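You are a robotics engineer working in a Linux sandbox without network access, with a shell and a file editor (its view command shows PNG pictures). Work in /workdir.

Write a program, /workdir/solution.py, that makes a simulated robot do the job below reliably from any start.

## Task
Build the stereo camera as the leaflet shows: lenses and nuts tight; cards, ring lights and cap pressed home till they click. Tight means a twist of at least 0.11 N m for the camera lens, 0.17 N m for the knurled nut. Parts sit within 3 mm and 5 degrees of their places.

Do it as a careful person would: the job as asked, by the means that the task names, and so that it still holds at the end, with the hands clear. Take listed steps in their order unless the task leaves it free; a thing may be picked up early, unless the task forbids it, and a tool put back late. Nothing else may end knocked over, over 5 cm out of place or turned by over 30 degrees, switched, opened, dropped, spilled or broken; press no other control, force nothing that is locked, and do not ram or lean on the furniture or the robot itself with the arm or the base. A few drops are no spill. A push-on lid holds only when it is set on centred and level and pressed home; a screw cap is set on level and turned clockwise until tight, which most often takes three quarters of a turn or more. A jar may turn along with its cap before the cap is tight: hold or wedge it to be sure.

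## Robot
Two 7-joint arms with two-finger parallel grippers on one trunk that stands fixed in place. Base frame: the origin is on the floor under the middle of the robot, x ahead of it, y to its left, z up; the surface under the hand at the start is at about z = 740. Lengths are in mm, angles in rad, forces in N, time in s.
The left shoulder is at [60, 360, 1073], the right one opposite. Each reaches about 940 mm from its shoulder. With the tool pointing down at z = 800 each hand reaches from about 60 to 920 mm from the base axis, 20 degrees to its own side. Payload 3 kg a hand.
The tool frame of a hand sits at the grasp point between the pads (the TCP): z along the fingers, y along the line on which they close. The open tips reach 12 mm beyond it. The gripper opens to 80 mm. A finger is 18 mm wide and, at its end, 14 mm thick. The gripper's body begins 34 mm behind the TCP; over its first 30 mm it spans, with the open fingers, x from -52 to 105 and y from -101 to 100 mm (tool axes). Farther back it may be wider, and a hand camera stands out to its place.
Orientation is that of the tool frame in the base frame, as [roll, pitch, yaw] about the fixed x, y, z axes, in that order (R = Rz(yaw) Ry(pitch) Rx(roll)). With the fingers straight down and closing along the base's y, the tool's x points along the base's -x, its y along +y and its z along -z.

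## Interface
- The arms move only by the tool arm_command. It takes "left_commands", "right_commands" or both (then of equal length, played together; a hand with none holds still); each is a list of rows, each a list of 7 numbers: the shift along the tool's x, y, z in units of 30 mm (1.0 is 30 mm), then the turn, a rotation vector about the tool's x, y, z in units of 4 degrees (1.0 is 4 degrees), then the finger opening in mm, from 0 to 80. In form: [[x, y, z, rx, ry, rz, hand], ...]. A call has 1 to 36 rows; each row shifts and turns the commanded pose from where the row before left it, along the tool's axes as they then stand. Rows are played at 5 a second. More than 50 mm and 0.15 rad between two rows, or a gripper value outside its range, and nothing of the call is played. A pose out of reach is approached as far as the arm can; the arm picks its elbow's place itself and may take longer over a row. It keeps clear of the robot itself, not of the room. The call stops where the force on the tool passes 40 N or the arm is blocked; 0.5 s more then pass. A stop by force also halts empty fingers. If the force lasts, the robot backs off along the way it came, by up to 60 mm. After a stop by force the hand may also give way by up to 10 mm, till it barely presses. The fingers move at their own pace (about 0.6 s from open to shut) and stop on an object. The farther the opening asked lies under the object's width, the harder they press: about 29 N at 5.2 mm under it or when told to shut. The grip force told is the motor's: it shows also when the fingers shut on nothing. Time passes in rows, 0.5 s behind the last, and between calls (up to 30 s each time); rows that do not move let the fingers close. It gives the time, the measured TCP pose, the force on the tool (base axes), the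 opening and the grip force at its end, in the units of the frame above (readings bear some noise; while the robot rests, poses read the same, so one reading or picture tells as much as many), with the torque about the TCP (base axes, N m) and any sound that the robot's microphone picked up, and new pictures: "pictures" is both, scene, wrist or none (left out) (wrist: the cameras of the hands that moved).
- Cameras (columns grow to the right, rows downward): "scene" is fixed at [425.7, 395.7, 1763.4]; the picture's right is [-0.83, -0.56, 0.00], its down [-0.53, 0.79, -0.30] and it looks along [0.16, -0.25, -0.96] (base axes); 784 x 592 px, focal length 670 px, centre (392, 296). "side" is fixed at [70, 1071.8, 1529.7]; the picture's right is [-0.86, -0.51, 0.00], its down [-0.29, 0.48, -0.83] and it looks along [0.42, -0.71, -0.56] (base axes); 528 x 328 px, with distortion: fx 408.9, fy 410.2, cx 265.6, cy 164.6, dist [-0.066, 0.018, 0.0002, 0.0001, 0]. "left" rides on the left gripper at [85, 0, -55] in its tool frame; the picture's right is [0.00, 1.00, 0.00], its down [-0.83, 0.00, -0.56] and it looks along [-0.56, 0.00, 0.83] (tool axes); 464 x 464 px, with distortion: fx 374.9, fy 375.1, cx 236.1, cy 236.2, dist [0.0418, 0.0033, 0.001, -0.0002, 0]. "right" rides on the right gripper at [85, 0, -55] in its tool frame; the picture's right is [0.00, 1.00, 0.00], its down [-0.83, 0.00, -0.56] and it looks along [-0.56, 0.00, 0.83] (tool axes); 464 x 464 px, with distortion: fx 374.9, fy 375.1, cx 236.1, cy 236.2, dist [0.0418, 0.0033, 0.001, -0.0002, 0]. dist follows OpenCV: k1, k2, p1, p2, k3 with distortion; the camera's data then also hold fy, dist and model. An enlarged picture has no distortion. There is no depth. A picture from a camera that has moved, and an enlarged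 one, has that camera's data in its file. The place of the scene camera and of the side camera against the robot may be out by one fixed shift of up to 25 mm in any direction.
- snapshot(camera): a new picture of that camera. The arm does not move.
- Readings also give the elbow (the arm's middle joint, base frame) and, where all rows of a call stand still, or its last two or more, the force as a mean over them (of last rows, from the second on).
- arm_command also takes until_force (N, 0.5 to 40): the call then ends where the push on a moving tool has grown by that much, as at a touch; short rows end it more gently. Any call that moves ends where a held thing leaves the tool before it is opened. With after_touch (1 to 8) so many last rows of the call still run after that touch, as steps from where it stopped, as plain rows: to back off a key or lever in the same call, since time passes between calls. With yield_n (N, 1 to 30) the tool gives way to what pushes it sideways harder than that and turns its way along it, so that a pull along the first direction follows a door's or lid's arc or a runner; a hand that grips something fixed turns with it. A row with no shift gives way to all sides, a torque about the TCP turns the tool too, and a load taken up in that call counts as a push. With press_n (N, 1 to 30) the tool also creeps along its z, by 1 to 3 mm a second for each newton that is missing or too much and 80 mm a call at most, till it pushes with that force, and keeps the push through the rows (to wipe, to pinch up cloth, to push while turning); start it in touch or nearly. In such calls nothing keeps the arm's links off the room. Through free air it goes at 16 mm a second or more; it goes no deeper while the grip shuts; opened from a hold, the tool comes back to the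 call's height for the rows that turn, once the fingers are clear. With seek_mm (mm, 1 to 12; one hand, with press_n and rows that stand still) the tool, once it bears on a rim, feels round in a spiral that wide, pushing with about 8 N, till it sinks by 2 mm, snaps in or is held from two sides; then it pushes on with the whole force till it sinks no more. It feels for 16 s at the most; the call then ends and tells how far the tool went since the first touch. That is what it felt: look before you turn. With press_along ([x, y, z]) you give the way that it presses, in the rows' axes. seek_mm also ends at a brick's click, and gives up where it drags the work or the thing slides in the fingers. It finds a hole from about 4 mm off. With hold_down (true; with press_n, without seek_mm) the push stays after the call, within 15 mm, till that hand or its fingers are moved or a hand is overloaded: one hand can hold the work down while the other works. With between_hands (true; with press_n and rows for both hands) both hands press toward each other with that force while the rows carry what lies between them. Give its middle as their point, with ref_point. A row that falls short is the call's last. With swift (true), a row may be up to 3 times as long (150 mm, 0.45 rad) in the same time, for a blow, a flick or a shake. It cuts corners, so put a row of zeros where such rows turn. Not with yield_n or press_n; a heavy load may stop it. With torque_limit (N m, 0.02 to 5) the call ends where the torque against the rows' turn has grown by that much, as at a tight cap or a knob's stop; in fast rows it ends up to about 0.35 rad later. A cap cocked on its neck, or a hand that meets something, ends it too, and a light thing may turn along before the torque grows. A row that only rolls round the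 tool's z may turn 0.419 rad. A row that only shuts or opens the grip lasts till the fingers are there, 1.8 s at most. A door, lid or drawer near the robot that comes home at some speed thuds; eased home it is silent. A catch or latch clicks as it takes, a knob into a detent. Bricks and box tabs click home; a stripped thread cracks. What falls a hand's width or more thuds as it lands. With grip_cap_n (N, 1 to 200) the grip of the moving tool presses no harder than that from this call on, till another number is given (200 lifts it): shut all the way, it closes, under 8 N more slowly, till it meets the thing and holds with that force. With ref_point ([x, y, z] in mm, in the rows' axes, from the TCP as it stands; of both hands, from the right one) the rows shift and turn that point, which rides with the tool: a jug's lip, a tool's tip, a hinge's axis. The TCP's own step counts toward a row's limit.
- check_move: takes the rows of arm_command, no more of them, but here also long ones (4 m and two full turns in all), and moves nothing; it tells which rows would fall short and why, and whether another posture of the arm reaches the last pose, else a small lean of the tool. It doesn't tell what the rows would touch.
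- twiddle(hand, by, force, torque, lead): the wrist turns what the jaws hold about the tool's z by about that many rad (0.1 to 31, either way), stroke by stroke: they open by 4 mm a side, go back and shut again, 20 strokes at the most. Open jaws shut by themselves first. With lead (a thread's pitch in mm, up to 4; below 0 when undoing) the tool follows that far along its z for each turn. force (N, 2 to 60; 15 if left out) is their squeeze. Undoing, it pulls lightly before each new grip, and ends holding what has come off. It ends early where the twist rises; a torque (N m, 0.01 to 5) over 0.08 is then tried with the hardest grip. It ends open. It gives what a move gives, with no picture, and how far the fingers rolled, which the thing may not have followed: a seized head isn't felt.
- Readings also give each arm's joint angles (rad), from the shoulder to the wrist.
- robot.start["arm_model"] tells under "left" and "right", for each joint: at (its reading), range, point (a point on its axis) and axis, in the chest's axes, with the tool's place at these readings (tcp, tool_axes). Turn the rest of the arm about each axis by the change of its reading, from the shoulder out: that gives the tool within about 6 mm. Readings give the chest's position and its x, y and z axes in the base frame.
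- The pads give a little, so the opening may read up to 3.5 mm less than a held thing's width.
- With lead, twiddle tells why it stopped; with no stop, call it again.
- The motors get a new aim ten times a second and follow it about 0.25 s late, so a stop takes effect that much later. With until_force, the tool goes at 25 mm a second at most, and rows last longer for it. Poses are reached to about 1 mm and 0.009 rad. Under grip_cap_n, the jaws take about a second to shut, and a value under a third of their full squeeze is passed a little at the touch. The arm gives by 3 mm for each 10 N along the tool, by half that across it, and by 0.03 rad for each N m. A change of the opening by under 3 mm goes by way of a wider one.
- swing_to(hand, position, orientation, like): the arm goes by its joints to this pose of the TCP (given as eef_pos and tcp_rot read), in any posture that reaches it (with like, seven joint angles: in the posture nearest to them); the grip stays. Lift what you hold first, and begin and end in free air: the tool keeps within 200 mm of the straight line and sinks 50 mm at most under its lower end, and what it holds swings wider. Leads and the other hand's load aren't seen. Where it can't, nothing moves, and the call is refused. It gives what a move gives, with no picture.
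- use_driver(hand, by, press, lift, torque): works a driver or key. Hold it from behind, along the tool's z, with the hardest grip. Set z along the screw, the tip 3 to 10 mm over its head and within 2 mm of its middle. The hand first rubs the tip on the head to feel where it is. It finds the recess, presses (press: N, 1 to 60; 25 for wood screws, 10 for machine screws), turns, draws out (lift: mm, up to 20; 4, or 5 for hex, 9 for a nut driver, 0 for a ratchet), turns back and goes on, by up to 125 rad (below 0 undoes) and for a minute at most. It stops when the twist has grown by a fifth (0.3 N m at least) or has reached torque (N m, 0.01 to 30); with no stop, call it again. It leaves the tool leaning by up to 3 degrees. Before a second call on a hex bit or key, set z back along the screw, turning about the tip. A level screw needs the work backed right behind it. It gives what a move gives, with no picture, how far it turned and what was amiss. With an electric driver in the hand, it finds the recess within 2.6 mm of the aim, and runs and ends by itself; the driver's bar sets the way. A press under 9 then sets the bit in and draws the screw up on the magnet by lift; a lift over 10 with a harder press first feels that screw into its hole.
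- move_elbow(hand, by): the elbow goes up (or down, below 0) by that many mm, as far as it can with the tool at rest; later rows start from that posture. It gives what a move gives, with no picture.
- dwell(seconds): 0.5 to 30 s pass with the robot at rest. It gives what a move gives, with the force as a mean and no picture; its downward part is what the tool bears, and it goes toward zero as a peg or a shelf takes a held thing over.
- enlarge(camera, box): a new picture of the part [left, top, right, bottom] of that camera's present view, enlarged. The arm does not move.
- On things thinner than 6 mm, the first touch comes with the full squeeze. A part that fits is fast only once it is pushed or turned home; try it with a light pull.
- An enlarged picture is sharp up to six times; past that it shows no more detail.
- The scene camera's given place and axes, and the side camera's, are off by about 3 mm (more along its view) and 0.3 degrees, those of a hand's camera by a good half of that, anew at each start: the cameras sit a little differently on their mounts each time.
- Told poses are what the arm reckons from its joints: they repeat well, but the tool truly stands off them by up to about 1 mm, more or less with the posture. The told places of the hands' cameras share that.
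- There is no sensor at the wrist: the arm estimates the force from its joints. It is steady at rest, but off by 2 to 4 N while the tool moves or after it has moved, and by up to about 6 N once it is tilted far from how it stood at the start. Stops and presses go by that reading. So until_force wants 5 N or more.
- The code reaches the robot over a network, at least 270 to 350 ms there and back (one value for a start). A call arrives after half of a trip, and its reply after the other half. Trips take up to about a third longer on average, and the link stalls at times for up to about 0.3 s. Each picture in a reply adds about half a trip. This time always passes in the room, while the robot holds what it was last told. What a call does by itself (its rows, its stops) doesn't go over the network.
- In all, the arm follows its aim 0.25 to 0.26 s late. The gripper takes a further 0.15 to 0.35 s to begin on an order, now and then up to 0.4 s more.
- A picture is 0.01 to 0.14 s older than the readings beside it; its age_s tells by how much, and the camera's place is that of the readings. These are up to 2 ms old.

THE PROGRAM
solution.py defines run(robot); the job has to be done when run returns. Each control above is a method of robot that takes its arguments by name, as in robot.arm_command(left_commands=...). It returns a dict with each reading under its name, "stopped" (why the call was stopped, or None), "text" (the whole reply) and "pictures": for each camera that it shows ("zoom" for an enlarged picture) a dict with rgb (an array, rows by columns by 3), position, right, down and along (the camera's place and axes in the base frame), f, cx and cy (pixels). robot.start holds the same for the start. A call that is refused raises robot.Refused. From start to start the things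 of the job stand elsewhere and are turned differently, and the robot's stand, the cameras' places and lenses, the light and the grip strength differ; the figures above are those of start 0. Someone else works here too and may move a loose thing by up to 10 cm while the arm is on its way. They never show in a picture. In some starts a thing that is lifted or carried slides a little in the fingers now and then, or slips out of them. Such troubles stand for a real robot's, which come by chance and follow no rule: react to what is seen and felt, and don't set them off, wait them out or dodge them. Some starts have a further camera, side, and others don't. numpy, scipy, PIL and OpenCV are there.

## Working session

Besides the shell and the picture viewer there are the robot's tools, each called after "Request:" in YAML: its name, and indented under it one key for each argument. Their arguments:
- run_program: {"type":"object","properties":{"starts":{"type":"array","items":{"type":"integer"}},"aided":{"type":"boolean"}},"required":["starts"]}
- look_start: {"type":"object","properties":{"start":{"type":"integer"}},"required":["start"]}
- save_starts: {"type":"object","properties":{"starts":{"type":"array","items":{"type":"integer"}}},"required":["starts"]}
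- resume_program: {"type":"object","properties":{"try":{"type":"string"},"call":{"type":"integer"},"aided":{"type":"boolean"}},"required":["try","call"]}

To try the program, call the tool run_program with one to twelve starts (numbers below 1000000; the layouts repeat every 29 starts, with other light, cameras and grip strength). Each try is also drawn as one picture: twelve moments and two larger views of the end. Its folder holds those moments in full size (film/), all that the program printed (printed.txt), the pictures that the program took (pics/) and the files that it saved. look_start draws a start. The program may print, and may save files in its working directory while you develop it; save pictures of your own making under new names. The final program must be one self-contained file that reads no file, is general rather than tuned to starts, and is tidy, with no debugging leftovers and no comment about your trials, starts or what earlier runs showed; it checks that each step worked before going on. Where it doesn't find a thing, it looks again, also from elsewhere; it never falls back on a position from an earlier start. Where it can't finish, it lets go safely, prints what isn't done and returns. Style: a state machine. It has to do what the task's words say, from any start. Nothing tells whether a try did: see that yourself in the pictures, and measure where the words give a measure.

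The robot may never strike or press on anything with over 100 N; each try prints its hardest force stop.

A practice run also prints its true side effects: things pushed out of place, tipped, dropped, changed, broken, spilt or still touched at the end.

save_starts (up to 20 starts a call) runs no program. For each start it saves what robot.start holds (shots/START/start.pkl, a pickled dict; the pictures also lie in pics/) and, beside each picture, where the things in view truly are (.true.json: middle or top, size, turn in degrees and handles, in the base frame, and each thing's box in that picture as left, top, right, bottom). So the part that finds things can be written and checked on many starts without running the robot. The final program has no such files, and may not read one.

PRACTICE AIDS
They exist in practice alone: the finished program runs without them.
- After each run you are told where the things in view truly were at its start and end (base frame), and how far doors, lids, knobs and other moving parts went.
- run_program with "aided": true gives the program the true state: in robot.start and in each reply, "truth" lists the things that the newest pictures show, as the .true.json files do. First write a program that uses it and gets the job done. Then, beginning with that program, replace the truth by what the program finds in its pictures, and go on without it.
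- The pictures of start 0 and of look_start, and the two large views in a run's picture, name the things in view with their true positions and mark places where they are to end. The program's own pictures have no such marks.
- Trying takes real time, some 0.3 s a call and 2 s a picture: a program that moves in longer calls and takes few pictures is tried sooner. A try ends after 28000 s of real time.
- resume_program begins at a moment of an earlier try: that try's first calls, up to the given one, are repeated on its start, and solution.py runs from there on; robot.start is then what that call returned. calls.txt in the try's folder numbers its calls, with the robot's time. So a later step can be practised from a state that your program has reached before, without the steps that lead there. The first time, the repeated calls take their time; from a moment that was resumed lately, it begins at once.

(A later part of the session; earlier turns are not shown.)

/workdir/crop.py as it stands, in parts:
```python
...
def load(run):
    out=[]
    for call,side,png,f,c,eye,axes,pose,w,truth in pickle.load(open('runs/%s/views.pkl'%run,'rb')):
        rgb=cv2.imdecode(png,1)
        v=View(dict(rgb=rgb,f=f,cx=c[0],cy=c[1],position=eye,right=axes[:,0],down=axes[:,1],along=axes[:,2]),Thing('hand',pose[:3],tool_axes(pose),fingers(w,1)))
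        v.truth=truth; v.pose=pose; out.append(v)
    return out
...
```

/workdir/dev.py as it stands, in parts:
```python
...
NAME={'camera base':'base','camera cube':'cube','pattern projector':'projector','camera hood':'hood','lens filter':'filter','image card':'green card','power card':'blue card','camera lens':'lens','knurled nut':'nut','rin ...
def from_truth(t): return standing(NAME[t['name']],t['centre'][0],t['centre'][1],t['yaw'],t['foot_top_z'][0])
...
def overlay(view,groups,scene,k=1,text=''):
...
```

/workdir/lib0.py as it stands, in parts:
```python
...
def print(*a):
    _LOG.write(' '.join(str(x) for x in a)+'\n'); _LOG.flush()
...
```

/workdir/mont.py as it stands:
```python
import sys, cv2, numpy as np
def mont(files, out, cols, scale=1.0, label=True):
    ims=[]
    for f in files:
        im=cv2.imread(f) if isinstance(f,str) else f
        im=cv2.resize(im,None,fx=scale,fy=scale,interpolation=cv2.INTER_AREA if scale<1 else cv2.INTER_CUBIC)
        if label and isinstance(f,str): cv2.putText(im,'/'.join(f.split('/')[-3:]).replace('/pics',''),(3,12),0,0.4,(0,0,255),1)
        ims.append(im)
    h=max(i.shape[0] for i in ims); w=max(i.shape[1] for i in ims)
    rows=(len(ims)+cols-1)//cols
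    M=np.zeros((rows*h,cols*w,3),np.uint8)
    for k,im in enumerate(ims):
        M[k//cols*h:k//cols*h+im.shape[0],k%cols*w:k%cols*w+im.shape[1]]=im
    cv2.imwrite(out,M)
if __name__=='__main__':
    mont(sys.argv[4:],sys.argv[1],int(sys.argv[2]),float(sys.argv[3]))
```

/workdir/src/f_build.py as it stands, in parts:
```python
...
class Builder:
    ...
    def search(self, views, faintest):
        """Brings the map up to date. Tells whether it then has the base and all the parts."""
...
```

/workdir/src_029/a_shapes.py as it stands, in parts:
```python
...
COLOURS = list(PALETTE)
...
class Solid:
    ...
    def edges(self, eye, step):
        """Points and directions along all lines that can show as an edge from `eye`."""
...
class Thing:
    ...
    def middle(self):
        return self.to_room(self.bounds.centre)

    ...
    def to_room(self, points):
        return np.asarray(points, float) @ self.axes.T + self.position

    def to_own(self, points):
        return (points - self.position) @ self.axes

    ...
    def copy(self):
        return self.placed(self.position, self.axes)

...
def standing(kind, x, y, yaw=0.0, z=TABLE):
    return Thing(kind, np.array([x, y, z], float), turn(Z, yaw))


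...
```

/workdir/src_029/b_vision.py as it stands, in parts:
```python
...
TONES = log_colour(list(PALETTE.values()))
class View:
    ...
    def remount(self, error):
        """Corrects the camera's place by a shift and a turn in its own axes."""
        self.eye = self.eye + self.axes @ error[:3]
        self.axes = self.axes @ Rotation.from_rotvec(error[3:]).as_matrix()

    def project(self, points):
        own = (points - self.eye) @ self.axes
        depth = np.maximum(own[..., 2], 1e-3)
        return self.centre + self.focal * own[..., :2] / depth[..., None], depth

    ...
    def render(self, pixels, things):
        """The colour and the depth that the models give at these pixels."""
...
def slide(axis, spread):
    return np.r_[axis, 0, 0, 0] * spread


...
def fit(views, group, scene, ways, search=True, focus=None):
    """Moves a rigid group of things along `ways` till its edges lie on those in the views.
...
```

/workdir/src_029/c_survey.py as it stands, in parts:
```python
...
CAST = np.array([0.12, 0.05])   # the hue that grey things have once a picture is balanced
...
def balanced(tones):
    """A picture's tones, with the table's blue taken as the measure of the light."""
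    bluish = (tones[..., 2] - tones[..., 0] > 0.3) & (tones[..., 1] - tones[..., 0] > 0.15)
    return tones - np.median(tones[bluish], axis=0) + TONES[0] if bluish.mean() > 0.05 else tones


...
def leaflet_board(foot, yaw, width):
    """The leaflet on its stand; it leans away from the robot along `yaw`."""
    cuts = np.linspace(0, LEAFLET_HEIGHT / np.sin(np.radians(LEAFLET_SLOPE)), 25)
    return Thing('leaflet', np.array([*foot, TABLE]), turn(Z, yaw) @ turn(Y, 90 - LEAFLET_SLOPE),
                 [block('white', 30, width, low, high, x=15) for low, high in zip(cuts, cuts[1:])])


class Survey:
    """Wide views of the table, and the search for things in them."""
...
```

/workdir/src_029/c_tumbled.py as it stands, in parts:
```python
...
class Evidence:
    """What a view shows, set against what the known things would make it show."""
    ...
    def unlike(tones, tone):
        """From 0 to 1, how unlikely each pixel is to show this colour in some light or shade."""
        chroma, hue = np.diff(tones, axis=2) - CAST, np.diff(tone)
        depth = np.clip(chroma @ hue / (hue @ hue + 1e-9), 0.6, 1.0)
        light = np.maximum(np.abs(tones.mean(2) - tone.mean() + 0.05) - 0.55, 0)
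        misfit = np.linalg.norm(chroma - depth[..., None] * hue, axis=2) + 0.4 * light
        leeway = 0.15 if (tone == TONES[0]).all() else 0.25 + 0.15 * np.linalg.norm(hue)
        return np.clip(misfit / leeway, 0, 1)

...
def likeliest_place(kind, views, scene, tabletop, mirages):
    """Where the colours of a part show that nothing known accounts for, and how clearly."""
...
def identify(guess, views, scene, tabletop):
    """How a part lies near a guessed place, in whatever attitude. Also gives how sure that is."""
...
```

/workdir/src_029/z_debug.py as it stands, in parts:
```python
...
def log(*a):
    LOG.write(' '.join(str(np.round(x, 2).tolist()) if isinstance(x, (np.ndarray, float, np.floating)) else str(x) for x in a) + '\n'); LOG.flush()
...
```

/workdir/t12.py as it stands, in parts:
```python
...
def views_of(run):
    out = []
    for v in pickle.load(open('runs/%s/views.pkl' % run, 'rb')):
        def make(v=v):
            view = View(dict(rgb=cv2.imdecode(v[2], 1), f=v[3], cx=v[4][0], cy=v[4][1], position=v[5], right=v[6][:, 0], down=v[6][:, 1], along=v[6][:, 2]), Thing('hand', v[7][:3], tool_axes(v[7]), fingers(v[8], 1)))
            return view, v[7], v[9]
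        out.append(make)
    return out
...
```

View /workdir/v/a.png

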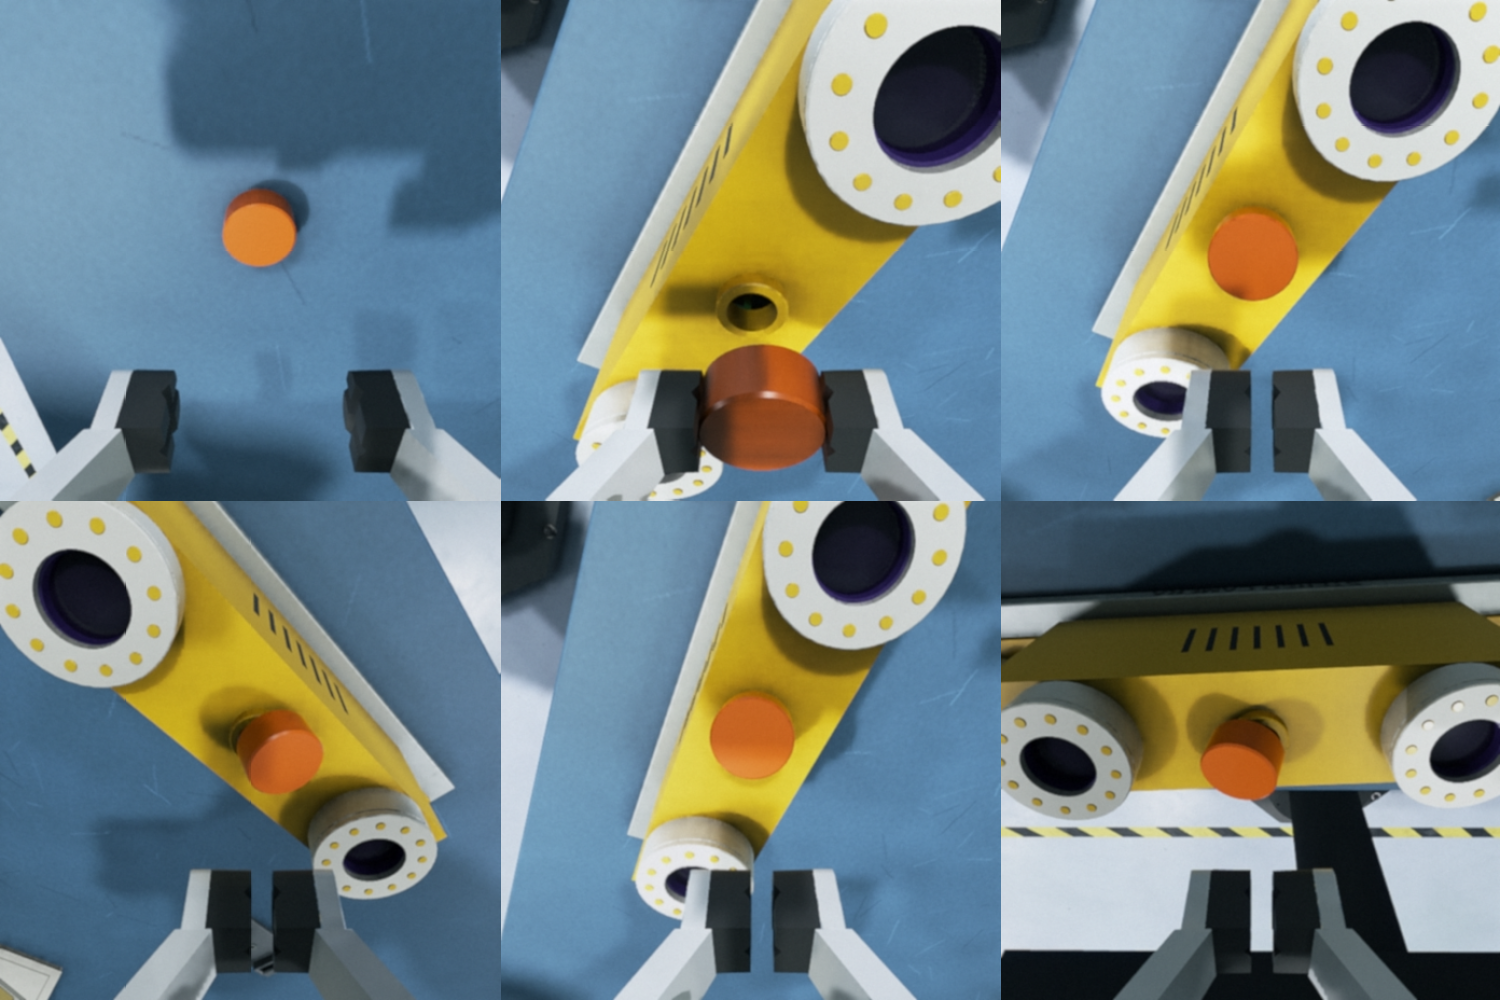

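```bash
cd /workdir && export OMP_NUM_THREADS=1; sed -n 1,75p src/c_survey.py; cat t7.py; cat > t19.py <<'E'
"""all load measurements with truth: prior error, each trial's score and error"""
import glob,re,sys,ast,numpy as np
vec = lambda p, l: np.array(ast.literal_eval(re.search(p + r' (\[.*?\])', l).group(1)))
cases=[]
for f in sorted(sum([glob.glob(f'/workdir/runs/{r}_*/log.txt') for r in sys.argv[1:]],[])):
    L=open(f).read().split('\n'); state=None
    for i,l in enumerate(L):
        if l.startswith('== '): state=l.split()[1]
        if state=='carry' and l.startswith('   look') and 'fit best_fit' in L[i+1] and 'truth' in L[i+1]:
            pose=vec(r'look \d+',l); kind=re.search(r'best_fit (.*?) 1 score',L[i+1])
            if not kind: continue
            kind=kind.group(1); T=[]; j=i+1
            while f'best_fit {kind} 1 score' in L[j] and 'truth' in L[j]:
                T.append((float(re.search(r'score (\S+)',L[j]).group(1)),int(re.search(r' n (\d+)',L[j]).group(1)),vec(' at',L[j]))); j+=1
            prior=vec(' at',L[i+1])-vec('moved',L[i+1]); tr=vec('truth',L[i+1]); foot=float(L[i+1].split()[-1]); tilt=int(re.search(r'tilt (\d+)',L[i+1]).group(1))
            a=np.radians(pose[3]); along=np.array([np.cos(a),np.sin(a)])
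            cases.append((f.split('/')[-2],int(l.split()[1]),kind,pose[4],(tr[:2]-prior[:2])@along,foot-prior[2],tilt,[(s,n,(p[:2]-tr[:2])@along,p[2]-foot) for s,n,p in T]))
print(len(cases))
H=[0,.1,.15,.25,.15,.25,.15,.25]
for c in cases:
    T=c[7]; k=int(np.argmax([s*min(1,n/25)-(H[i] if i<8 else .15) for i,(s,n,_,_) in enumerate(T)]))
    if abs(c[4])>2.6 or abs(c[5])>2.2 or c[6]>1 or k>1 or abs(T[k][2])>2.8:
        print(c[0][:3],c[0][9:],c[1],c[2][:6],'t%d'%round(c[3]),'true x%.1f z%.1f lean%d'%c[4:7],'| chose',k,' '.join('%.2f(%.0f,%.0f)'%(s,x,z) for s,n,x,z in T[:6]))
E
python t19.py 024 026 027 028 030
```

```text
# ---------------------------------------------------------------------------------------------
# Finding things on the table
# ---------------------------------------------------------------------------------------------

CELL = 4.0
GRID = np.dstack(np.meshgrid(np.arange(340, 1140, CELL), np.arange(-680, 840, CELL), indexing='ij'))
HIDDEN = -1
CAST = np.array([0.12, 0.05])   # the hue that grey things have once a picture is balanced
LEAFLET_WIDTH, LEAFLET_SLOPE, LEAFLET_HEIGHT = 410.0, 60.0, 270.0

# The colours told apart in wide views, each with the least share of its full depth that counts.
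HUES = {'table': 0.9, 'grey': 1.0, 'red': 0.45, 'orange': 0.8, 'gold': 0.6, 'yellow': 0.7,
        'green': 0.6, 'blue': 0.9, 'purple': 0.55}
MARKS = {
    'base': ('grey', 'black', 'green', 'blue'), 'hood': ('yellow', 'gold'),
    'green card': ('green',), 'blue card': ('blue',), 'ring light': ('grey',),
    'projector': ('gold', 'yellow'), 'cube': ('red',), 'filter': ('purple',), 'cap': ('orange',),
    'nut': ('grey',), 'lens': ('black',),
}
SYMMETRY = {'base': 360, 'hood': 180, 'green card': 180, 'blue card': 180, 'projector': 180,
            'cube': 90}


def is_any(labels, *colours):
    return np.isin(labels, [COLOURS.index(name) for name in colours])


def balanced(tones):
    """A picture's tones, with the table's blue taken as the measure of the light."""
    bluish = (tones[..., 2] - tones[..., 0] > 0.3) & (tones[..., 1] - tones[..., 0] > 0.15)
    return tones - np.median(tones[bluish], axis=0) + TONES[0] if bluish.mean() > 0.05 else tones


def sort_colours(view):
    """Labels each pixel with a colour."""
    tones = balanced(view.tones)
    chroma, misfits = np.diff(tones, axis=2), []
    for name, palest in HUES.items():
        hue = np.diff(TONES[COLOURS.index(name)])
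        depth = np.clip(chroma @ hue / (hue @ hue), palest, 1.2)
        misfits.append(np.linalg.norm(chroma - depth[..., None] * hue, axis=2))
    labels = np.array([COLOURS.index(name) for name in HUES])[np.argmin(misfits, axis=0)]
    shade = cv2.morphologyEx(tones[..., 1], cv2.MORPH_BLACKHAT, np.ones((45, 45), np.uint8))
    dark = (shade * misfits[0] > 0.055) & (tones[..., 2] < TONES[0, 2] - 0.3)
    labels[dark & is_any(labels, 'table', 'grey', 'blue')] = COLOURS.index('black')
    return labels


def leaflet_board(foot, yaw, width):
    """The leaflet on its stand; it leans away from the robot along `yaw`."""
    cuts = np.linspace(0, LEAFLET_HEIGHT / np.sin(np.radians(LEAFLET_SLOPE)), 25)
    return Thing('leaflet', np.array([*foot, TABLE]), turn(Z, yaw) @ turn(Y, 90 - LEAFLET_SLOPE),
                 [block('white', 30, width, low, high, x=15) for low, high in zip(cuts, cuts[1:])])


class Survey:
    """Wide views of the table, and the search for things in them."""

    def __init__(self, views):
        self.views, self.labels = views, [sort_colours(view) for view in views]
        for view, labels in zip(self.views, self.labels):
            coarse = np.dstack(np.meshgrid(*[np.arange(2, n, 4) for n in labels.shape[::-1]]))
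            hand = is_any(view.render(coarse.reshape(-1, 2), [])[0], 'hand')
            hand = cv2.dilate(hand.reshape(coarse.shape[:2]).astype(np.uint8), np.ones((3, 3)))
            hand = cv2.resize(hand, labels.shape[::-1], interpolation=cv2.INTER_NEAREST)
            labels[hand > 0] = HIDDEN
        self.tabletop = self._tabletop()

    def _tabletop(self):
        """The cells of the grid that lie within the outline of the table."""
        bare = (self.share(('table',), TABLE) > 0.6).astype(np.uint8)
        bare = cv2.morphologyEx(bare, cv2.MORPH_OPEN, np.ones((7, 7), np.uint8))
        patches = cv2.findContours(bare, cv2.RETR_EXTERNAL, cv2.CHAIN_APPROX_SIMPLE)[0]
"""identify benchmark on the dropped parts"""
from drops import *
def rough(t):
    k=NAME[t['name']]; m=standing(k,0,0); R=turn(Z,t['yaw'])@turn(Y,t['tilt'])
    return m.placed(np.array(t['centre'])-R@m.bounds.centre,R)
def one(s):
    sv,C,D,V=cases(s); rng=np.random.default_rng(s); out=[]
    base=[from_truth(t) for v in sv for t in v.truth if t['name']=='camera base'][:1]
    known=[(t,from_truth(t)) for t,_ in C if t['tilt']==0]
    base+=[Thing(k,p,a,[Solid('slate' if k=='holder' else 'white',False,c,h,np.zeros(2)) for c,h in so]) for k,(p,a,so) in D['fixtures'].items()]
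    for t,vs in C:
        c=np.array(t['centre']); k=NAME[t['name']]
        if np.linalg.norm(vs[0].pose[:2]-c[:2])>40 or (len(sys.argv)>1 and not any(a in k for a in sys.argv[1:])): continue
        scene=base+[o for tt,o in known if tt is not t]
        g=standing(k,*(c[:2]+rng.normal(size=2)*7),t['yaw'] if k=='hood' else 0); t0=time.time()
        vs=sorted(sv,key=lambda v:np.linalg.norm(v.project(c)[0]-v.centre))[:3] if k=='hood' else vs
        sure,th=identify(g,vs,scene,D['tabletop']); err=np.linalg.norm(th.middle-c); lean=th.lean
        if k=='filter': lean=min(lean,180-lean); tt=min(t['tilt'],180-t['tilt'])
        else: tt=t['tilt']
        bad=err>2.5 or abs(lean-tt)>5
        out.append((k,sure,err,bad,time.time()-t0))
        if bad or sure<.5:
            print(s,k,'true',t['centre'],t['tilt'],'got',th.middle.round(1),int(th.lean),'sure %.2f'%sure,'BAD' if bad else '',flush=True)
            cv2.imwrite('/tmp/bad_%d_%s_%d.png'%(s,k[:4],c[0]),np.hstack([crop(v,th,scene,r=70,k=1) for v in vs]))
    return out
if __name__=='__main__':
    import os,multiprocessing as mp
    os.system('rm -f /tmp/bad_*.png')
    R=sum(mp.Pool(2).map(one,RUNS,1),[])
    for k in sorted({r[0] for r in R}):
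        a=np.array([r[1:] for r in R if r[0]==k],float); print('%-11s n %2d bad %d sure min %.2f med %.2f err med %.1f max %.1f t %.1f'%(k,len(a),a[:,2].sum(),a[:,0].min(),np.median(a[:,0]),np.median(a[:,1]),a[:,1].max(),a[:,3].mean()))
614
024 10 21 projec t0 true x-2.8 z-0.4 lean1 | chose 0 1.00(2,0) 1.00(2,0) 1.00(2,-0) 1.00(2,-0) 0.38(2,-13) 0.42(10,-8)
024 13 19 projec t0 true x-2.6 z0.7 lean0 | chose 0 1.00(2,-1) 1.00(2,-1) 0.99(2,-1) 0.99(2,-1) 0.44(8,-11) 0.47(8,-11)
024 14 25 cube t0 true x-3.3 z-0.4 lean1 | chose 0 0.89(2,0) 0.89(2,0) 0.90(3,-0) 0.90(2,0) 0.19(3,-12) 0.15(-1,-20)
024 15 19 projec t0 true x-3.7 z-0.4 lean0 | chose 1 0.83(3,0) 0.99(2,-0) 0.99(3,-1) 0.98(3,-1) 0.46(8,-7) 0.39(10,-9)
024 16 42 nut t-26 true x-0.7 z-1.2 lean0 | chose 2 0.49(1,1) 0.57(0,1) 0.70(1,0) 0.69(3,0) 0.13(1,-16) 0.16(-1,-16)
024 18 74 nut t-26 true x2.3 z-1.4 lean1 | chose 2 0.06(-2,1) 0.00(-2,2) 0.53(-2,1) 0.57(1,0) 0.14(-3,-19) 0.21(-4,-15)
024 8 14 green  t-10 true x-0.9 z-8.7 lean18 | chose 0 0.56(1,9) 0.66(-1,8) 0.67(2,6) 0.78(4,6) 0.54(1,-6) 0.55(2,-6)
024 8 15 green  t-10 true x-0.5 z-6.9 lean15 | chose 0 0.70(0,7) 0.78(-0,7) 0.72(1,5) 0.85(5,5) 0.49(1,-5) 0.60(4,-7)
024 9 63 nut t0 true x-1.9 z-2.6 lean0 | chose 1 0.46(0,2) 0.94(-1,2) 0.96(2,-1) 0.96(3,-1) 0.19(2,-12) 0.27(2,-12)
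026 8 51 hood t-40 true x2.5 z-3.6 lean6 | chose 6 0.66(-3,4) 0.65(-2,3) 0.70(-3,2) 0.33(-4,2) 0.23(23,3) 0.85(8,4)
028 174 25 cube t-10 true x-3.4 z-0.1 lean0 | chose 1 0.84(3,0) 1.00(2,0) 1.00(2,-1) 1.00(2,-2) 0.23(3,-15) 0.21(-1,-14)
028 175 40 nut t-26 true x-0.4 z0.5 lean2 | chose 0 0.77(1,0) 0.86(2,0) 0.86(1,1) 0.86(3,0) 0.09(0,-20) 0.05(-1,-16)
028 176 22 cube t0 true x-2.3 z-0.1 lean0 | chose 0 0.91(3,1) 0.91(2,0) 0.90(2,0) 0.89(2,-0) 0.18(2,-20) 0.16(-1,-21)
028 176 60 cap t-10 true x-1.4 z0.1 lean0 | chose 1 0.63(2,0) 0.90(3,0) 0.92(2,1) 0.84(5,-1) 0.09(1,-14) 0.11(-0,-16)
028 177 54 hood t-10 true x1.8 z-2.8 lean1 | chose 0 0.08(-2,3) 0.10(-4,3) 0.14(-2,-3) 0.21(-5,4)
028 178 51 filter t0 true x-2.8 z-0.3 lean0 | chose 0 0.96(2,0) 0.96(2,0) 0.96(3,-1) 0.96(2,-0)
028 184 29 hood t0 true x-22.0 z0.2 lean0 | chose 0 0.55(22,0) 0.56(22,0) 0.45(21,-1) 0.44(21,-1) 0.01(23,-16) 0.13(15,-12)
028 184 67 hood t0 true x-20.2 z-0.2 lean0 | chose 0 0.53(20,0) 0.53(20,0) 0.47(19,-2) 0.49(20,-1) 0.03(21,-16) 0.12(12,-10)
028 184 68 hood t1 true x-15.7 z-33.1 lean11 | chose 3 0.07(16,33) 0.15(20,33) 0.32(20,27) 0.81(16,31) 0.12(15,20) 0.12(16,20)
028 185 19 projec t-26 true x-3.6 z-0.4 lean0 | chose 1 0.82(2,0) 1.00(0,1) 0.91(0,-0) 0.93(-0,0) 0.34(5,-14) 0.36(2,-22)
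028 187 40 nut t-26 true x1.9 z-0.4 lean2 | chose 1 0.53(-2,1) 0.64(-1,1) 0.42(-2,-0) 0.44(2,-1) 0.10(-2,-15) 0.11(-3,-15)
028 187 56 nut t-26 true x-0.2 z-5.2 lean2 | chose 2 0.22(-0,5) 0.35(-1,5) 0.59(0,1) 0.60(3,0) 0.08(-0,-14) 0.10(-3,-14)
028 191 27 cube t0 true x-1.9 z0.6 lean0 | chose 0 0.95(3,-0) 0.95(3,-0) 0.95(3,-0) 0.92(3,-1) 0.20(2,-21) 0.17(-3,-20)
030 211 16 blue c t10 true x-0.6 z-0.1 lean0 | chose 2 0.78(0,0) 0.90(-1,-0) 1.00(1,-4) 1.00(3,-5) 0.66(1,-15) 0.87(7,-12)
030 217 16 blue c t0 true x-2.7 z-0.4 lean0 | chose 0 0.95(2,0) 0.97(2,0) 0.97(4,-2) 0.88(5,-4) 0.59(3,-12) 0.83(10,-11)
030 217 58 cap t0 true x1.0 z-0.2 lean0 | chose 3 0.51(-0,0) 0.71(1,0) 0.52(0,1) 0.90(5,-2) 0.24(-2,-19) 0.22(-4,-17)
030 218 50 nut t-26 true x-1.1 z-0.3 lean2 | chose 0 0.41(1,1) 0.48(1,1) 0.33(1,-1) 0.45(3,-1) 0.12(1,-20) 0.17(-3,-18)
030 222 19 projec t-10 true x-3.2 z0.0 lean0 | chose 1 0.83(2,-0) 0.99(1,0) 0.96(1,-1) 0.99(1,-0) 0.38(5,-11) 0.35(3,-21)
```

```bash
cd /workdir && export OMP_NUM_THREADS=1; cat >> t19.py <<'E'
for k in sorted({c[2] for c in cases}):
    a=np.array([[c[4],c[7][0][0],c[7][1][0],c[7][1][2],c[7][1][3]]+([c[7][3][0],c[7][3][2],c[7][3][3]] if len(c[7])>3 else [0,0,0]) for c in cases if c[2]==k and abs(c[5])<2.2 and abs(c[4])<5])
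    print('%-11s'%k,len(a),'mean',a.mean(0).round(2),'sd',a.std(0).round(2))
E
python t19.py 024 026 027 028 030 | tail -10; sed -n 10,30p dev.py; python - <<'E'
from t12 import *
V=views_of('030_start217')
v,p,T=V[58]()
v.remount(np.r_[-1.4,-0.4,-0.05,np.radians([0.04,-0.06,-0.01])]*0)
ims=[]
for at in ([586.84,169.1,861.2],[588.42,167.51,861.23],[590.54,164.37,858.79]):
    c=standing('cap',at[0],at[1],0,at[2]); im=cv2.resize(v.rgb,None,fx=4,fy=4,interpolation=cv2.INTER_CUBIC)
    for q in v.project(np.vstack([c.to_room(s.edges(c.to_own(v.eye),1.5)[0]) for s in c.solids[:1]]))[0]: cv2.circle(im,tuple(int(x) for x in (q+.5)*4),2,(0,255,0),-1)
    ims.append(im[1200:1856,660:1260])
cv2.imwrite('v/a.png',np.hstack(ims)[...,::-1])
E
```

```text
blue card   36 mean [-0.1   0.94  0.97  0.44  0.01  0.94  3.79 -3.81] sd [0.96 0.05 0.04 0.8  0.28 0.05 0.81 1.02]
cap         34 mean [-0.35  0.67  0.84  1.23 -0.16  0.84  4.19 -2.06] sd [0.78 0.1  0.14 0.82 0.38 0.14 0.8  0.86]
cube        74 mean [-0.67  0.93  0.93  1.34  0.09  0.93  1.8  -0.79] sd [1.02 0.03 0.03 0.78 0.36 0.03 0.89 0.64]
filter      73 mean [-0.24  0.94  0.94  0.31 -0.    0.94  1.17 -0.57] sd [0.86 0.05 0.05 0.55 0.35 0.05 0.64 0.8 ]
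green card  36 mean [-0.34  0.97  0.98  0.65  0.04  0.94  3.92 -3.65] sd [0.93 0.03 0.02 0.94 0.33 0.06 0.97 0.97]
hood        61 mean [-0.22  0.92  0.93  0.19  0.4   0.89 -2.2  -1.35] sd [0.94 0.07 0.04 0.84 0.51 0.05 2.52 1.13]
lens        86 mean [-0.1   0.7   0.7   0.17  0.04  0.72  1.51 -1.82] sd [0.78 0.13 0.13 0.62 0.37 0.11 1.   1.71]
nut         97 mean [-0.39  0.57  0.6   0.84  0.28  0.59  2.92 -0.48] sd [0.92 0.18 0.15 0.89 0.42 0.15 1.17 0.94]
projector   38 mean [-1.08  0.96  0.99  0.87  0.06  0.98  1.35 -0.87] sd [1.21 0.06 0.01 0.64 0.36 0.02 0.72 0.66]
ring light  68 mean [-0.42  0.83  0.83  0.37  0.42  0.82  0.61 -0.29] sd [0.87 0.08 0.09 0.64 0.48 0.09 0.63 1.48]
    things=[from_truth(t) for t in d['truth'].values()]
    return things,[(tag,h,View(p,Thing('hand',np.array(q[:3]),R5(q),fingers(80,1)+HAND_BODY[:1]))) for tag,h,q,p in d['pics']]
def overlay(view,groups,scene,k=1,text=''):
    im=cv2.resize(view.rgb[:,:,::-1],None,fx=k,fy=k,interpolation=cv2.INTER_CUBIC)
    for g in groups:
        e=Edges(view,g if isinstance(g,list) else [g],scene,3.0)
        if not len(e.points): continue
        o,w=e.nearest(1.5*e.tolerance); px=view.project(e.points)[0]
        for p,a,b in zip(px,o,w):
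            cv2.circle(im,tuple(np.rint(((p+.5)*k-.5)*16).astype(int)),16,(0,255,0) if b>.5 and abs(a)<1.3*e.tolerance else (255,0,255),-1,cv2.LINE_AA,4)
    cv2.putText(im,text,(4,18),0,.55,(0,255,255),2); return im
```

View /workdir/v/a.png

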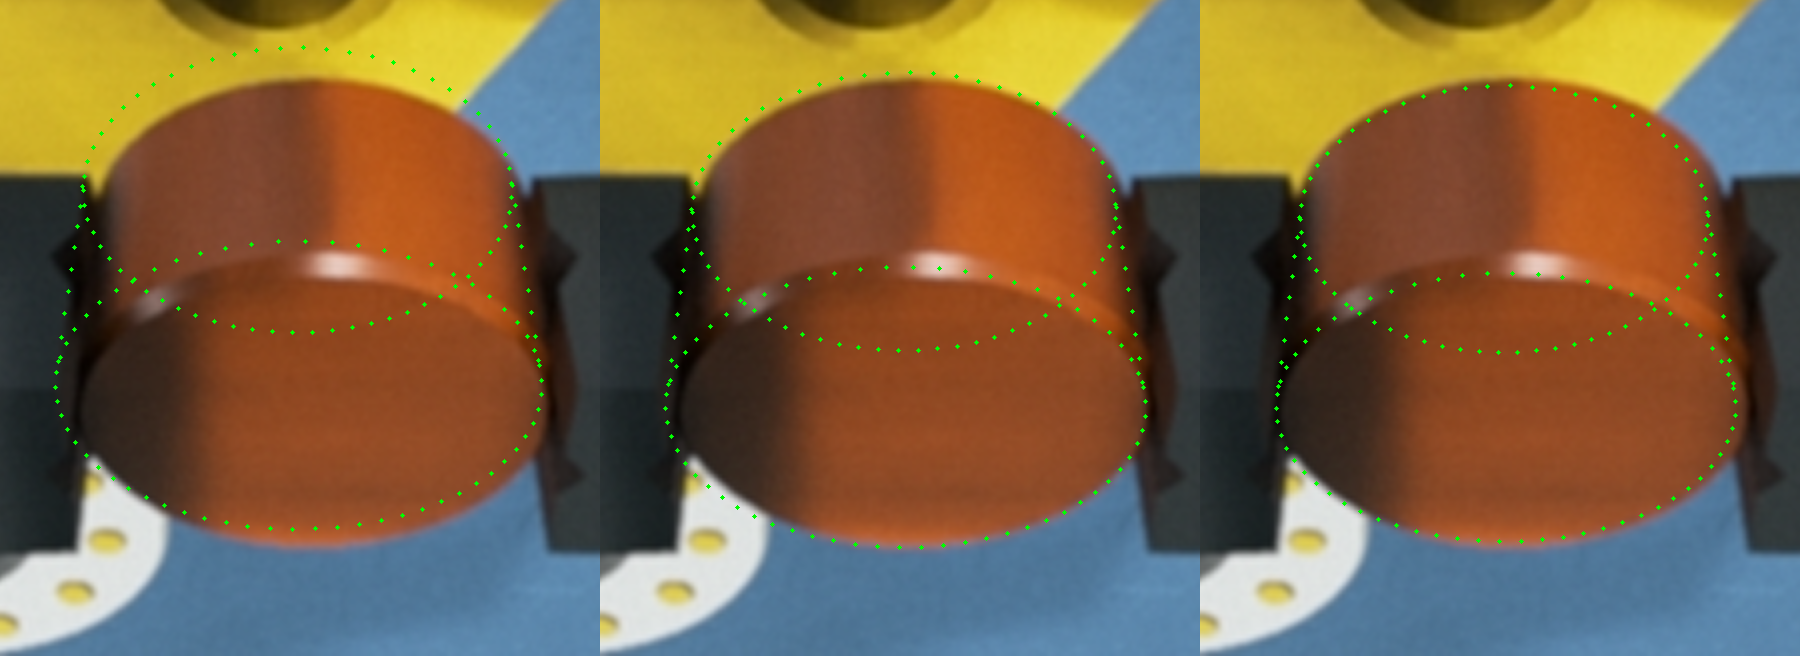

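```bash
cd /workdir && export OMP_NUM_THREADS=1; cat > t20.py <<'E'
"""true colours of the parts in recorded close views"""
from t12 import *
import os
def one(run):
    out=[]
    V=views_of(run)
    for k in range(12,len(V),2):
        v,p,T=V[k]()
        if not T or p[2]>960: continue
        th=[from_truth(t) for t in T if t['name'] in NAME and t['tilt']<2]
        if len(th)<len([t for t in T if t['name'] in NAME]): continue
        tones=balanced(v.tones)[::3,::3]; r,c=np.indices(tones.shape[:2])
        lab=v.render(np.c_[c.ravel(),r.ravel()]*3,th)[0].reshape(r.shape)
        for i in np.unique(lab):
            m=cv2.erode((lab==i).astype(np.uint8),np.ones((5,5),np.uint8))>0
            if m.sum()>=6: s=tones[m]; out.append((run,k,COLOURS[i],s[np.linspace(0,len(s)-1,30).astype(int)]))
    return out
if __name__=='__main__':
    import multiprocessing as mp
    runs=[os.path.basename(d) for r in ('028','030','024') for d in sorted(glob.glob(f'runs/{r}_*')) if os.path.exists(d+'/views.pkl')]
    R=sum(mp.Pool(2).map(one,runs,1),[]); pickle.dump(R,open('/tmp/tones.pkl','wb'))
E
timeout 560 python t20.py; python - <<'E'
from dev import *
R=pickle.load(open('/tmp/tones.pkl','rb'))
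for i,c in enumerate(COLOURS):
    S=[r[3] for r in R if r[2]==c]
    if not S or c=='hand': continue
    t=np.vstack(S); ch=np.diff(t,axis=1)-CAST; hue=np.diff(TONES[i]); d=ch@hue/(hue@hue+1e-9); side=ch@[-hue[1],hue[0]]/np.linalg.norm(hue)
    u=Evidence.unlike(t[None],TONES[i])[0]
    print('%-7s n%4d |hue| %.2f depth'%(c,len(S),np.linalg.norm(hue)),np.percentile(d,[5,25,50,75,95]).round(2),'side',np.percentile(side,[5,50,95]).round(2),'light',np.percentile(t.mean(1)-TONES[i].mean(),[5,50,95]).round(2),'unlike',np.percentile(u,[25,50,75]).round(2))
E
```

```text
table   n 964 |hue| 0.48 depth [0.05 0.6  0.71 0.76 0.84] side [-0.03  0.01  0.04] light [-0.47  0.04  0.54] unlike [0.06 0.12 0.22]
grey    n 769 |hue| 0.03 depth [-0.43  0.66  1.39  2.26  4.42] side [-0.08  0.    0.16] light [-1.01 -0.12  0.22] unlike [0.09 0.16 0.33]
white   n 342 |hue| 0.05 depth [-0.32  0.19  0.55  1.04  6.67] side [-0.1   0.    0.12] light [-0.92 -0.22  0.18] unlike [0.09 0.16 0.39]
black   n 674 |hue| 0.12 depth [-3.75  0.4   1.05  1.79  2.84] side [-0.39 -0.08  0.19] light [-0.95 -0.17  0.56] unlike [0.32 0.5  0.9 ]
red     n 270 |hue| 1.47 depth [-0.16  0.44  0.62  0.73  0.79] side [-0.12 -0.01  0.07] light [-0.83 -0.23  0.19] unlike [0.09 0.16 0.53]
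wine    n 157 |hue| 0.74 depth [0.39 0.88 1.06 1.3  1.42] side [-0.04  0.03  0.07] light [-0.51 -0.16  0.36] unlike [0.13 0.28 0.67]
gold    n 240 |hue| 0.82 depth [0.32 0.52 0.64 0.77 0.83] side [-0.07 -0.01  0.13] light [-1.19 -0.43  0.22] unlike [0.09 0.17 0.44]
yellow  n 630 |hue| 1.80 depth [0.39 0.59 0.7  0.78 0.87] side [-0.14 -0.07  0.02] light [-0.66 -0.09  0.43] unlike [0.11 0.18 0.25]
orange  n 169 |hue| 1.10 depth [0.42 0.67 0.84 0.97 1.14] side [-0.23 -0.12  0.09] light [-0.93 -0.15  0.33] unlike [0.22 0.4  0.59]
green   n 284 |hue| 1.17 depth [0.48 0.72 0.86 0.95 0.99] side [-0.04  0.01  0.09] light [-0.92 -0.12  0.38] unlike [0.03 0.09 0.2 ]
blue    n 279 |hue| 0.95 depth [0.37 0.68 0.8  0.87 0.96] side [-0.03  0.06  0.13] light [-1.17 -0.17  0.35] unlike [0.11 0.18 0.34]
navy    n 169 |hue| 0.61 depth [0.38 0.62 0.81 0.93 1.06] side [-0.19 -0.13 -0.03] light [-0.68 -0.12  0.24] unlike [0.33 0.41 0.49]
purple  n 253 |hue| 0.94 depth [0.44 0.61 0.69 0.77 0.84] side [-0.29 -0.13  0.09] light [-1.12 -0.6   0.  ] unlike [0.24 0.42 0.71]
smoke   n 214 |hue| 0.35 depth [0.37 0.73 0.97 1.32 1.92] side [-0.13 -0.05  0.01] light [-1.   -0.31  0.06] unlike [0.22 0.32 0.57]
```

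```bash
cd /workdir && export OMP_NUM_THREADS=1; cat > t21.py <<'E'
from t12 import *
import dev
V=views_of('030_start217')
vs=[V[k]() for k in range(60,77)]
T={ (t['name'],tuple(t['centre'])):t for v in vs for t in v[2]}
scene=[from_truth(t) for t in T.values() if t['name'] in NAME and t['tilt']<3]+[leaflet_board((990,96),8,410),standing('holder',777,393,90)]
top=Survey([v[0] for v in vs[3:9]]).tabletop
g=standing('cap',585,168,0,830)
sure,th=identify(g,[v[0] for v in vs[:3]],scene,top); print('identify',round(sure,2),th.middle.round(1),th.lean)
print(fit([v[0] for v in vs[:3]],[th.copy()],scene,[slide(Z,.1)],False))
for n in (9,17):
    m,t=likeliest_place('cap',[v[0] for v in vs[3:n]],scene,top,[]); print('likeliest',round(float(m),2),t.middle)
cv2.imwrite('v/a.png',np.hstack([overlay(v[0],[th],scene,3)[400:1000,400:1000] for v in vs[:3]]))
E
python t21.py; sed -i 's/depth = np.clip(chroma @ hue \/ (hue @ hue + 1e-9), 0.6, 1.0)/depth = np.clip(chroma @ hue \/ (hue @ hue + 1e-9), 0.6, 1.25)/' src/c_tumbled.py; python t21.py
```

```text
identify 0.3 [580.8 174.8 841.7] 19.35567867636703
(np.float64(0.2916663916193865), 187)
likeliest 0.33 [580.  172.  843.4]
likeliest 0.56 [580.  172.  843.4]
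identify 0.3 [580.9 174.8 841.7] 19.306685791100424
(np.float64(0.2920930321206865), 184)
likeliest 0.33 [580.  172.  843.4]
likeliest 0.59 [580.  172.  843.4]
```

View /workdir/v/a.png

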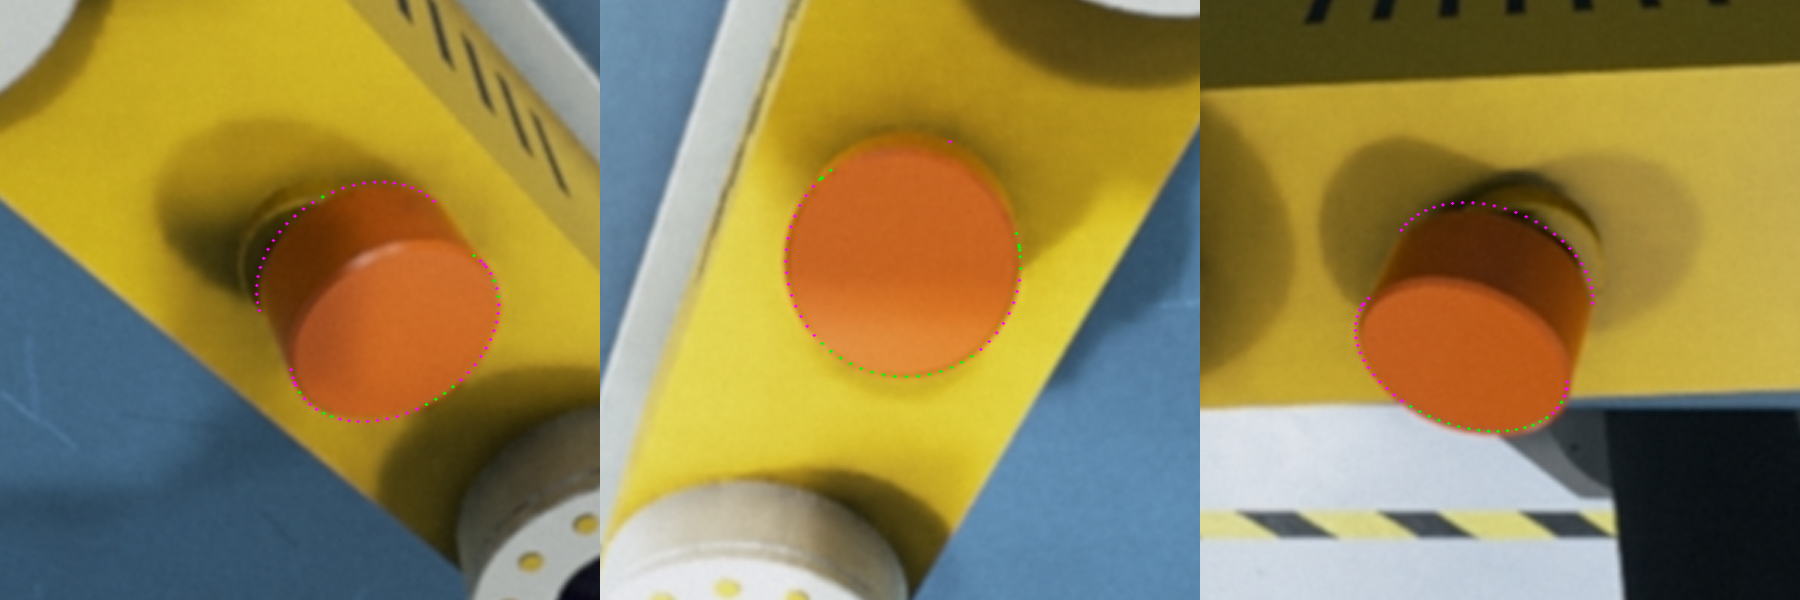

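```bash
cd /workdir && export OMP_NUM_THREADS=1; sed -i 's/1e-9), 0.6, 1.25)/1e-9), 0.6, 1.0)/' src/c_tumbled.py; timeout 200 python t7.py cap | tail -5; for c in "228, 98, 28" "228, 98, 22"; do sed -i -E "s/'orange': \([0-9, ]+\)/'orange': ($c)/" src/a_shapes.py; echo $c; python t21.py; timeout 200 python t7.py cap | tail -5; done; head -3 t1.py t2.py t3.py t4.py t6.py t8.py t9.py t11.py t14.py | cut -c1-150
```

```text
cap         n 10 bad 0 sure min 0.66 med 0.97 err med 1.0 max 1.4 t 1.5
228, 98, 28
identify 0.41 [580.8 174.6 841.5] 17.53806465623095
(np.float64(0.40615050044516227), 189)
likeliest 0.25 [580.  168.  843.4]
likeliest 0.53 [580.  172.  843.4]
cap         n 10 bad 0 sure min 0.67 med 0.95 err med 1.0 max 1.4 t 1.5
228, 98, 22
identify 0.55 [580.8 174.6 841.7] 18.222740427820835
(np.float64(0.5448493374004492), 191)
likeliest 0.2 [1016.     40.    781.15]
likeliest 0.44 [584.  176.  843.4]
14 cap true [860.0, 563.0, 747.0] 180 got [860.9 563.  747.5] 0 sure 0.94 BAD
cap         n 10 bad 1 sure min 0.67 med 0.89 err med 0.9 max 1.3 t 1.4
==> t1.py <==
from dev import *
ims=[]
for s in (1,2,3,4,6,8,11,16):

==> t2.py <==
from dev import *
import meas
def hood(w=54,L=210,fw=42,ft=5,top=78,roof=4,d=24,dm=13,co=42,cb=35,cm=20):

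==> t3.py <==
from dev import *
COUNT={'base':1,'hood':1,'green card':1,'blue card':1,'ring light':2,'projector':1,'cube':2,'filter':2,'cap':1,'nut':2,'lens':2}
ims=[]

==> t4.py <==
from dev import *
ims=[]
for s in (1,3,6,11):

==> t6.py <==
"""edge score benchmark on recorded views"""
from crop import *
import sys

==> t8.py <==
"""tones seen for each model colour"""
from drops import *
import collections

==> t9.py <==
from t7 import *
rows=[]
for s,kind,x,cols in ((4,'lens',568,('black','navy','table')),(13,'projector',714,('black','gold','table')),(3,'cube',731,('grey','red','table')),(13,

==> t11.py <==
"""likeliest_place and still_shows on the dropped parts"""
from drops import *
from t7 import rough

==> t14.py <==
"""identify on the hood views of logged runs"""
from t12 import *
def cases(run):
```

```bash
cd /workdir && export OMP_NUM_THREADS=1; cat t3.py t6.py t11.py; sed -i -E "s/'orange': \([0-9, ]+\)/'orange': (228, 118, 40)/" src/a_shapes.py; diff src/a_shapes.py src_029/a_shapes.py; (timeout 280 python t7.py | tail -16 )
```

```text
from dev import *
COUNT={'base':1,'hood':1,'green card':1,'blue card':1,'ring light':2,'projector':1,'cube':2,'filter':2,'cap':1,'nut':2,'lens':2}
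ims=[]
for s in (1,2,3,4,6,8,11,16):
    T,P=dataset(s); t0=time.time()
    S=Survey([v for tag,h,v in P if tag=='survey'])
    T.append(standing('holder',*np.mean([t.position[:2] for t in T if 'card' in t.kind],0),90))
    scene=[]; out=[]
    for k,n in COUNT.items():
        if k=='green card':
            L=S.leaflet()
            if L: S.explain(L)
        if k=='ring light':
            H=standing('holder',*np.mean([t.position[:2] for t in scene if 'card' in t.kind],0),90); out.append('H %.2f'%S.confirm(H,scene,3,3)); S.explain(H); scene.append(H)
        F=S.find(standing(k,0,0,0,745 if 'card' in k else 740),n+1,scene)
        for i,(sure,t) in enumerate(F):
            u=min([u for u in T if u.kind==k],key=lambda u:np.linalg.norm(u.position-t.position)); e=np.linalg.norm(u.position-t.position)
            dy=wrap(t.yaw-u.yaw,SYMMETRY.get(k,.001))
            if i<n or sure>.15: out.append(('(' if i>=n else '')+'%s %.2f'%(k[:4],sure)+(' e%.0f'%e if e>4.5 else '')+(' y%.0f'%dy if abs(dy)>4 else ''))
            if sure>.3 and i<n: scene.append(t); S.explain(t)
    print(s,round(time.time()-t0,1),len(scene),'; '.join(out),'| leaf',L and (L.position.round(),round(L.yaw),round(L.bounds.half[1]*2)))
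    if s in(3,8,11): ims+=[np.array(list(PALETTE.values()),np.uint8)[:,::-1][l] for l in S.labels]
mont(ims,'v/m.png',4,.7)
"""edge score benchmark on recorded views"""
from crop import *
import sys
def cases():
    rng=np.random.default_rng(0); out=[]
    for run in ['017_start%d'%s for s in (0,2,3,4,5,10,11)]+['015_start0','015_start2']:
        V=load(run)
        for i,v in enumerate(V):
            if v.pose[2]>960 or not v.truth or rng.random()>.45: continue
            T=[from_truth(t) for t in v.truth if t['tilt']<3 and t['name'] in NAME]
            for t in T:
                p,d=v.project(t.middle)
                if d<230 and v.inside(p,50) and v.render(p[None],T)[1][0]>d-45: out.append((run,i,v,t,T,rng.normal(size=3)))
    return out
def bench(C,tag):
    R={}
    for run,i,v,t,T,n in C:
        rest=[o for o in T if o is not t]
        a=t.placed(t.position+[2*n[0],2*n[1],0],t.axes); s,c=fit([v],[a],rest,on_table(a,4,3))
        if c<30: continue
        u=unit(np.r_[n[:2],0]); b=t.placed(t.position+u*(45+10*abs(n[2])),t.axes); f,c2=fit([v],[b],rest,on_table(b,4,3))
        R.setdefault(t.kind.split()[-1],[]).append((s,f if c2>30 else 0,np.linalg.norm((a.position-t.position)[:2])))
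    print(tag)
    for k,r in R.items():
        r=np.array(r); print('  %-9s n%3d true min %.2f p10 %.2f med %.2f | false med %.2f p90 %.2f max %.2f | err med %.2f max %.1f'%(k,len(r),r[:,0].min(),*np.percentile(r[:,0],[10,50]),*np.percentile(r[:,1],[50,90,100]),np.median(r[:,2]),r[:,2].max()))
if __name__=='__main__':
    C=cases(); print(len(C)); bench(C,'now')
    def steps(cap):
        def f(view,path,change):
            change=change*np.minimum(1,cap/np.maximum(np.linalg.norm(change,axis=1,keepdims=True),1e-3))
            return old(view,path,change)
        return staticmethod(f)
    old=Edges._steps
    for cap in (1.5,0.9):
        Edges._steps=steps(cap); bench(C,'cap %s'%cap)
"""likeliest_place and still_shows on the dropped parts"""
from drops import *
from t7 import rough
def one(s):
    sv,C,D,V=cases(s); out=[]
    base=[from_truth(t) for v in sv for t in v.truth if t['name']=='camera base'][:1]
    base+=[Thing(k,p,a,[Solid('slate' if k=='holder' else 'white',False,c,h,np.zeros(2)) for c,h in so]) for k,(p,a,so) in D['fixtures'].items()]
    f='/tmp/ident%d.pkl'%s
    try: known=[Thing(*a) for a in pickle.load(open(f,'rb'))]
    except Exception:
        known=[]; up=[(t,from_truth(t)) for t,_ in C if t['tilt']==0]
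        for t,vs in C:
            c=np.array(t['centre']); k=NAME[t['name']]
            if any(np.linalg.norm(o.middle-c)<4 for o in known): continue
            if t['tilt']==0: known.append(from_truth(t)); continue
            vs=sorted(sv,key=lambda v:np.linalg.norm(v.project(c)[0]-v.centre))[:3] if k=='hood' else vs
            sure,th=identify(standing(k,*c[:2]),vs,base+[o for _,o in up],D['tabletop'])
            known.append(th if np.linalg.norm(th.middle-c)<4 else rough(t))
        pickle.dump([(t.kind,t.position,t.axes) for t in known],open(f,'wb'))
    sur=Survey(sv[:6]); sur.explain(base[0])
    for th in known:
        rest=base+without(known,th); t0=time.time()
        r=[]
        for views in (sv[:6],sv):
            m,g=likeliest_place(th.kind,views,rest,D['tabletop'],[]); m0,g0=likeliest_place(th.kind,views,rest+[th],D['tabletop'],[])
            r+=[m,np.linalg.norm((g.middle-th.middle)[:2]),m0]
            if r[1]<25 and m>.3: r=(r*2)[:6]; break
        ss=sur.still_shows(th,rest); gone=th.placed(th.position+[9,9,0],th.axes); s2=sur.still_shows(gone,rest)
        print(s,'%-10s'%th.kind,th.middle.round(),'lean %3d'%th.lean,'first %.2f d%3d false %.2f | all %.2f d%3d false %.2f'%tuple(r),'shows',ss,s2,'%.0fs'%(time.time()-t0),flush=True)
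if __name__=='__main__':
    import multiprocessing as mp
    mp.Pool(2).map(one,list(map(int,sys.argv[1:])) or RUNS,1)
3 lens true [604.0, -48.0, 755.0] 180 got [636.5 -30.4 755.7] 180 sure 0.76 BAD
14 cube true [520.0, 423.0, 759.0] 0 got [511.8 375.1 754.8] 90 sure 0.70 BAD
blue card   n  7 bad 0 sure min 0.69 med 0.85 err med 1.1 max 2.0 t 1.8
cap         n 10 bad 0 sure min 0.66 med 0.96 err med 0.9 max 1.4 t 1.3
cube        n 19 bad 1 sure min 0.70 med 0.82 err med 1.1 max 48.8 t 1.5
filter      n 23 bad 0 sure min 0.75 med 0.92 err med 0.6 max 2.0 t 1.3
green card  n  9 bad 0 sure min 0.74 med 0.81 err med 0.7 max 1.6 t 1.8
hood        n  7 bad 0 sure min 0.76 med 0.84 err med 1.0 max 2.3 t 3.4
lens        n 17 bad 1 sure min 0.51 med 0.83 err med 0.9 max 37.0 t 1.4
nut         n 18 bad 0 sure min 0.60 med 0.78 err med 1.1 max 1.6 t 1.3
projector   n 10 bad 0 sure min 0.72 med 0.85 err med 1.0 max 1.8 t 1.4
ring light  n 23 bad 0 sure min 0.73 med 0.95 err med 0.8 max 1.6 t 1.5
```

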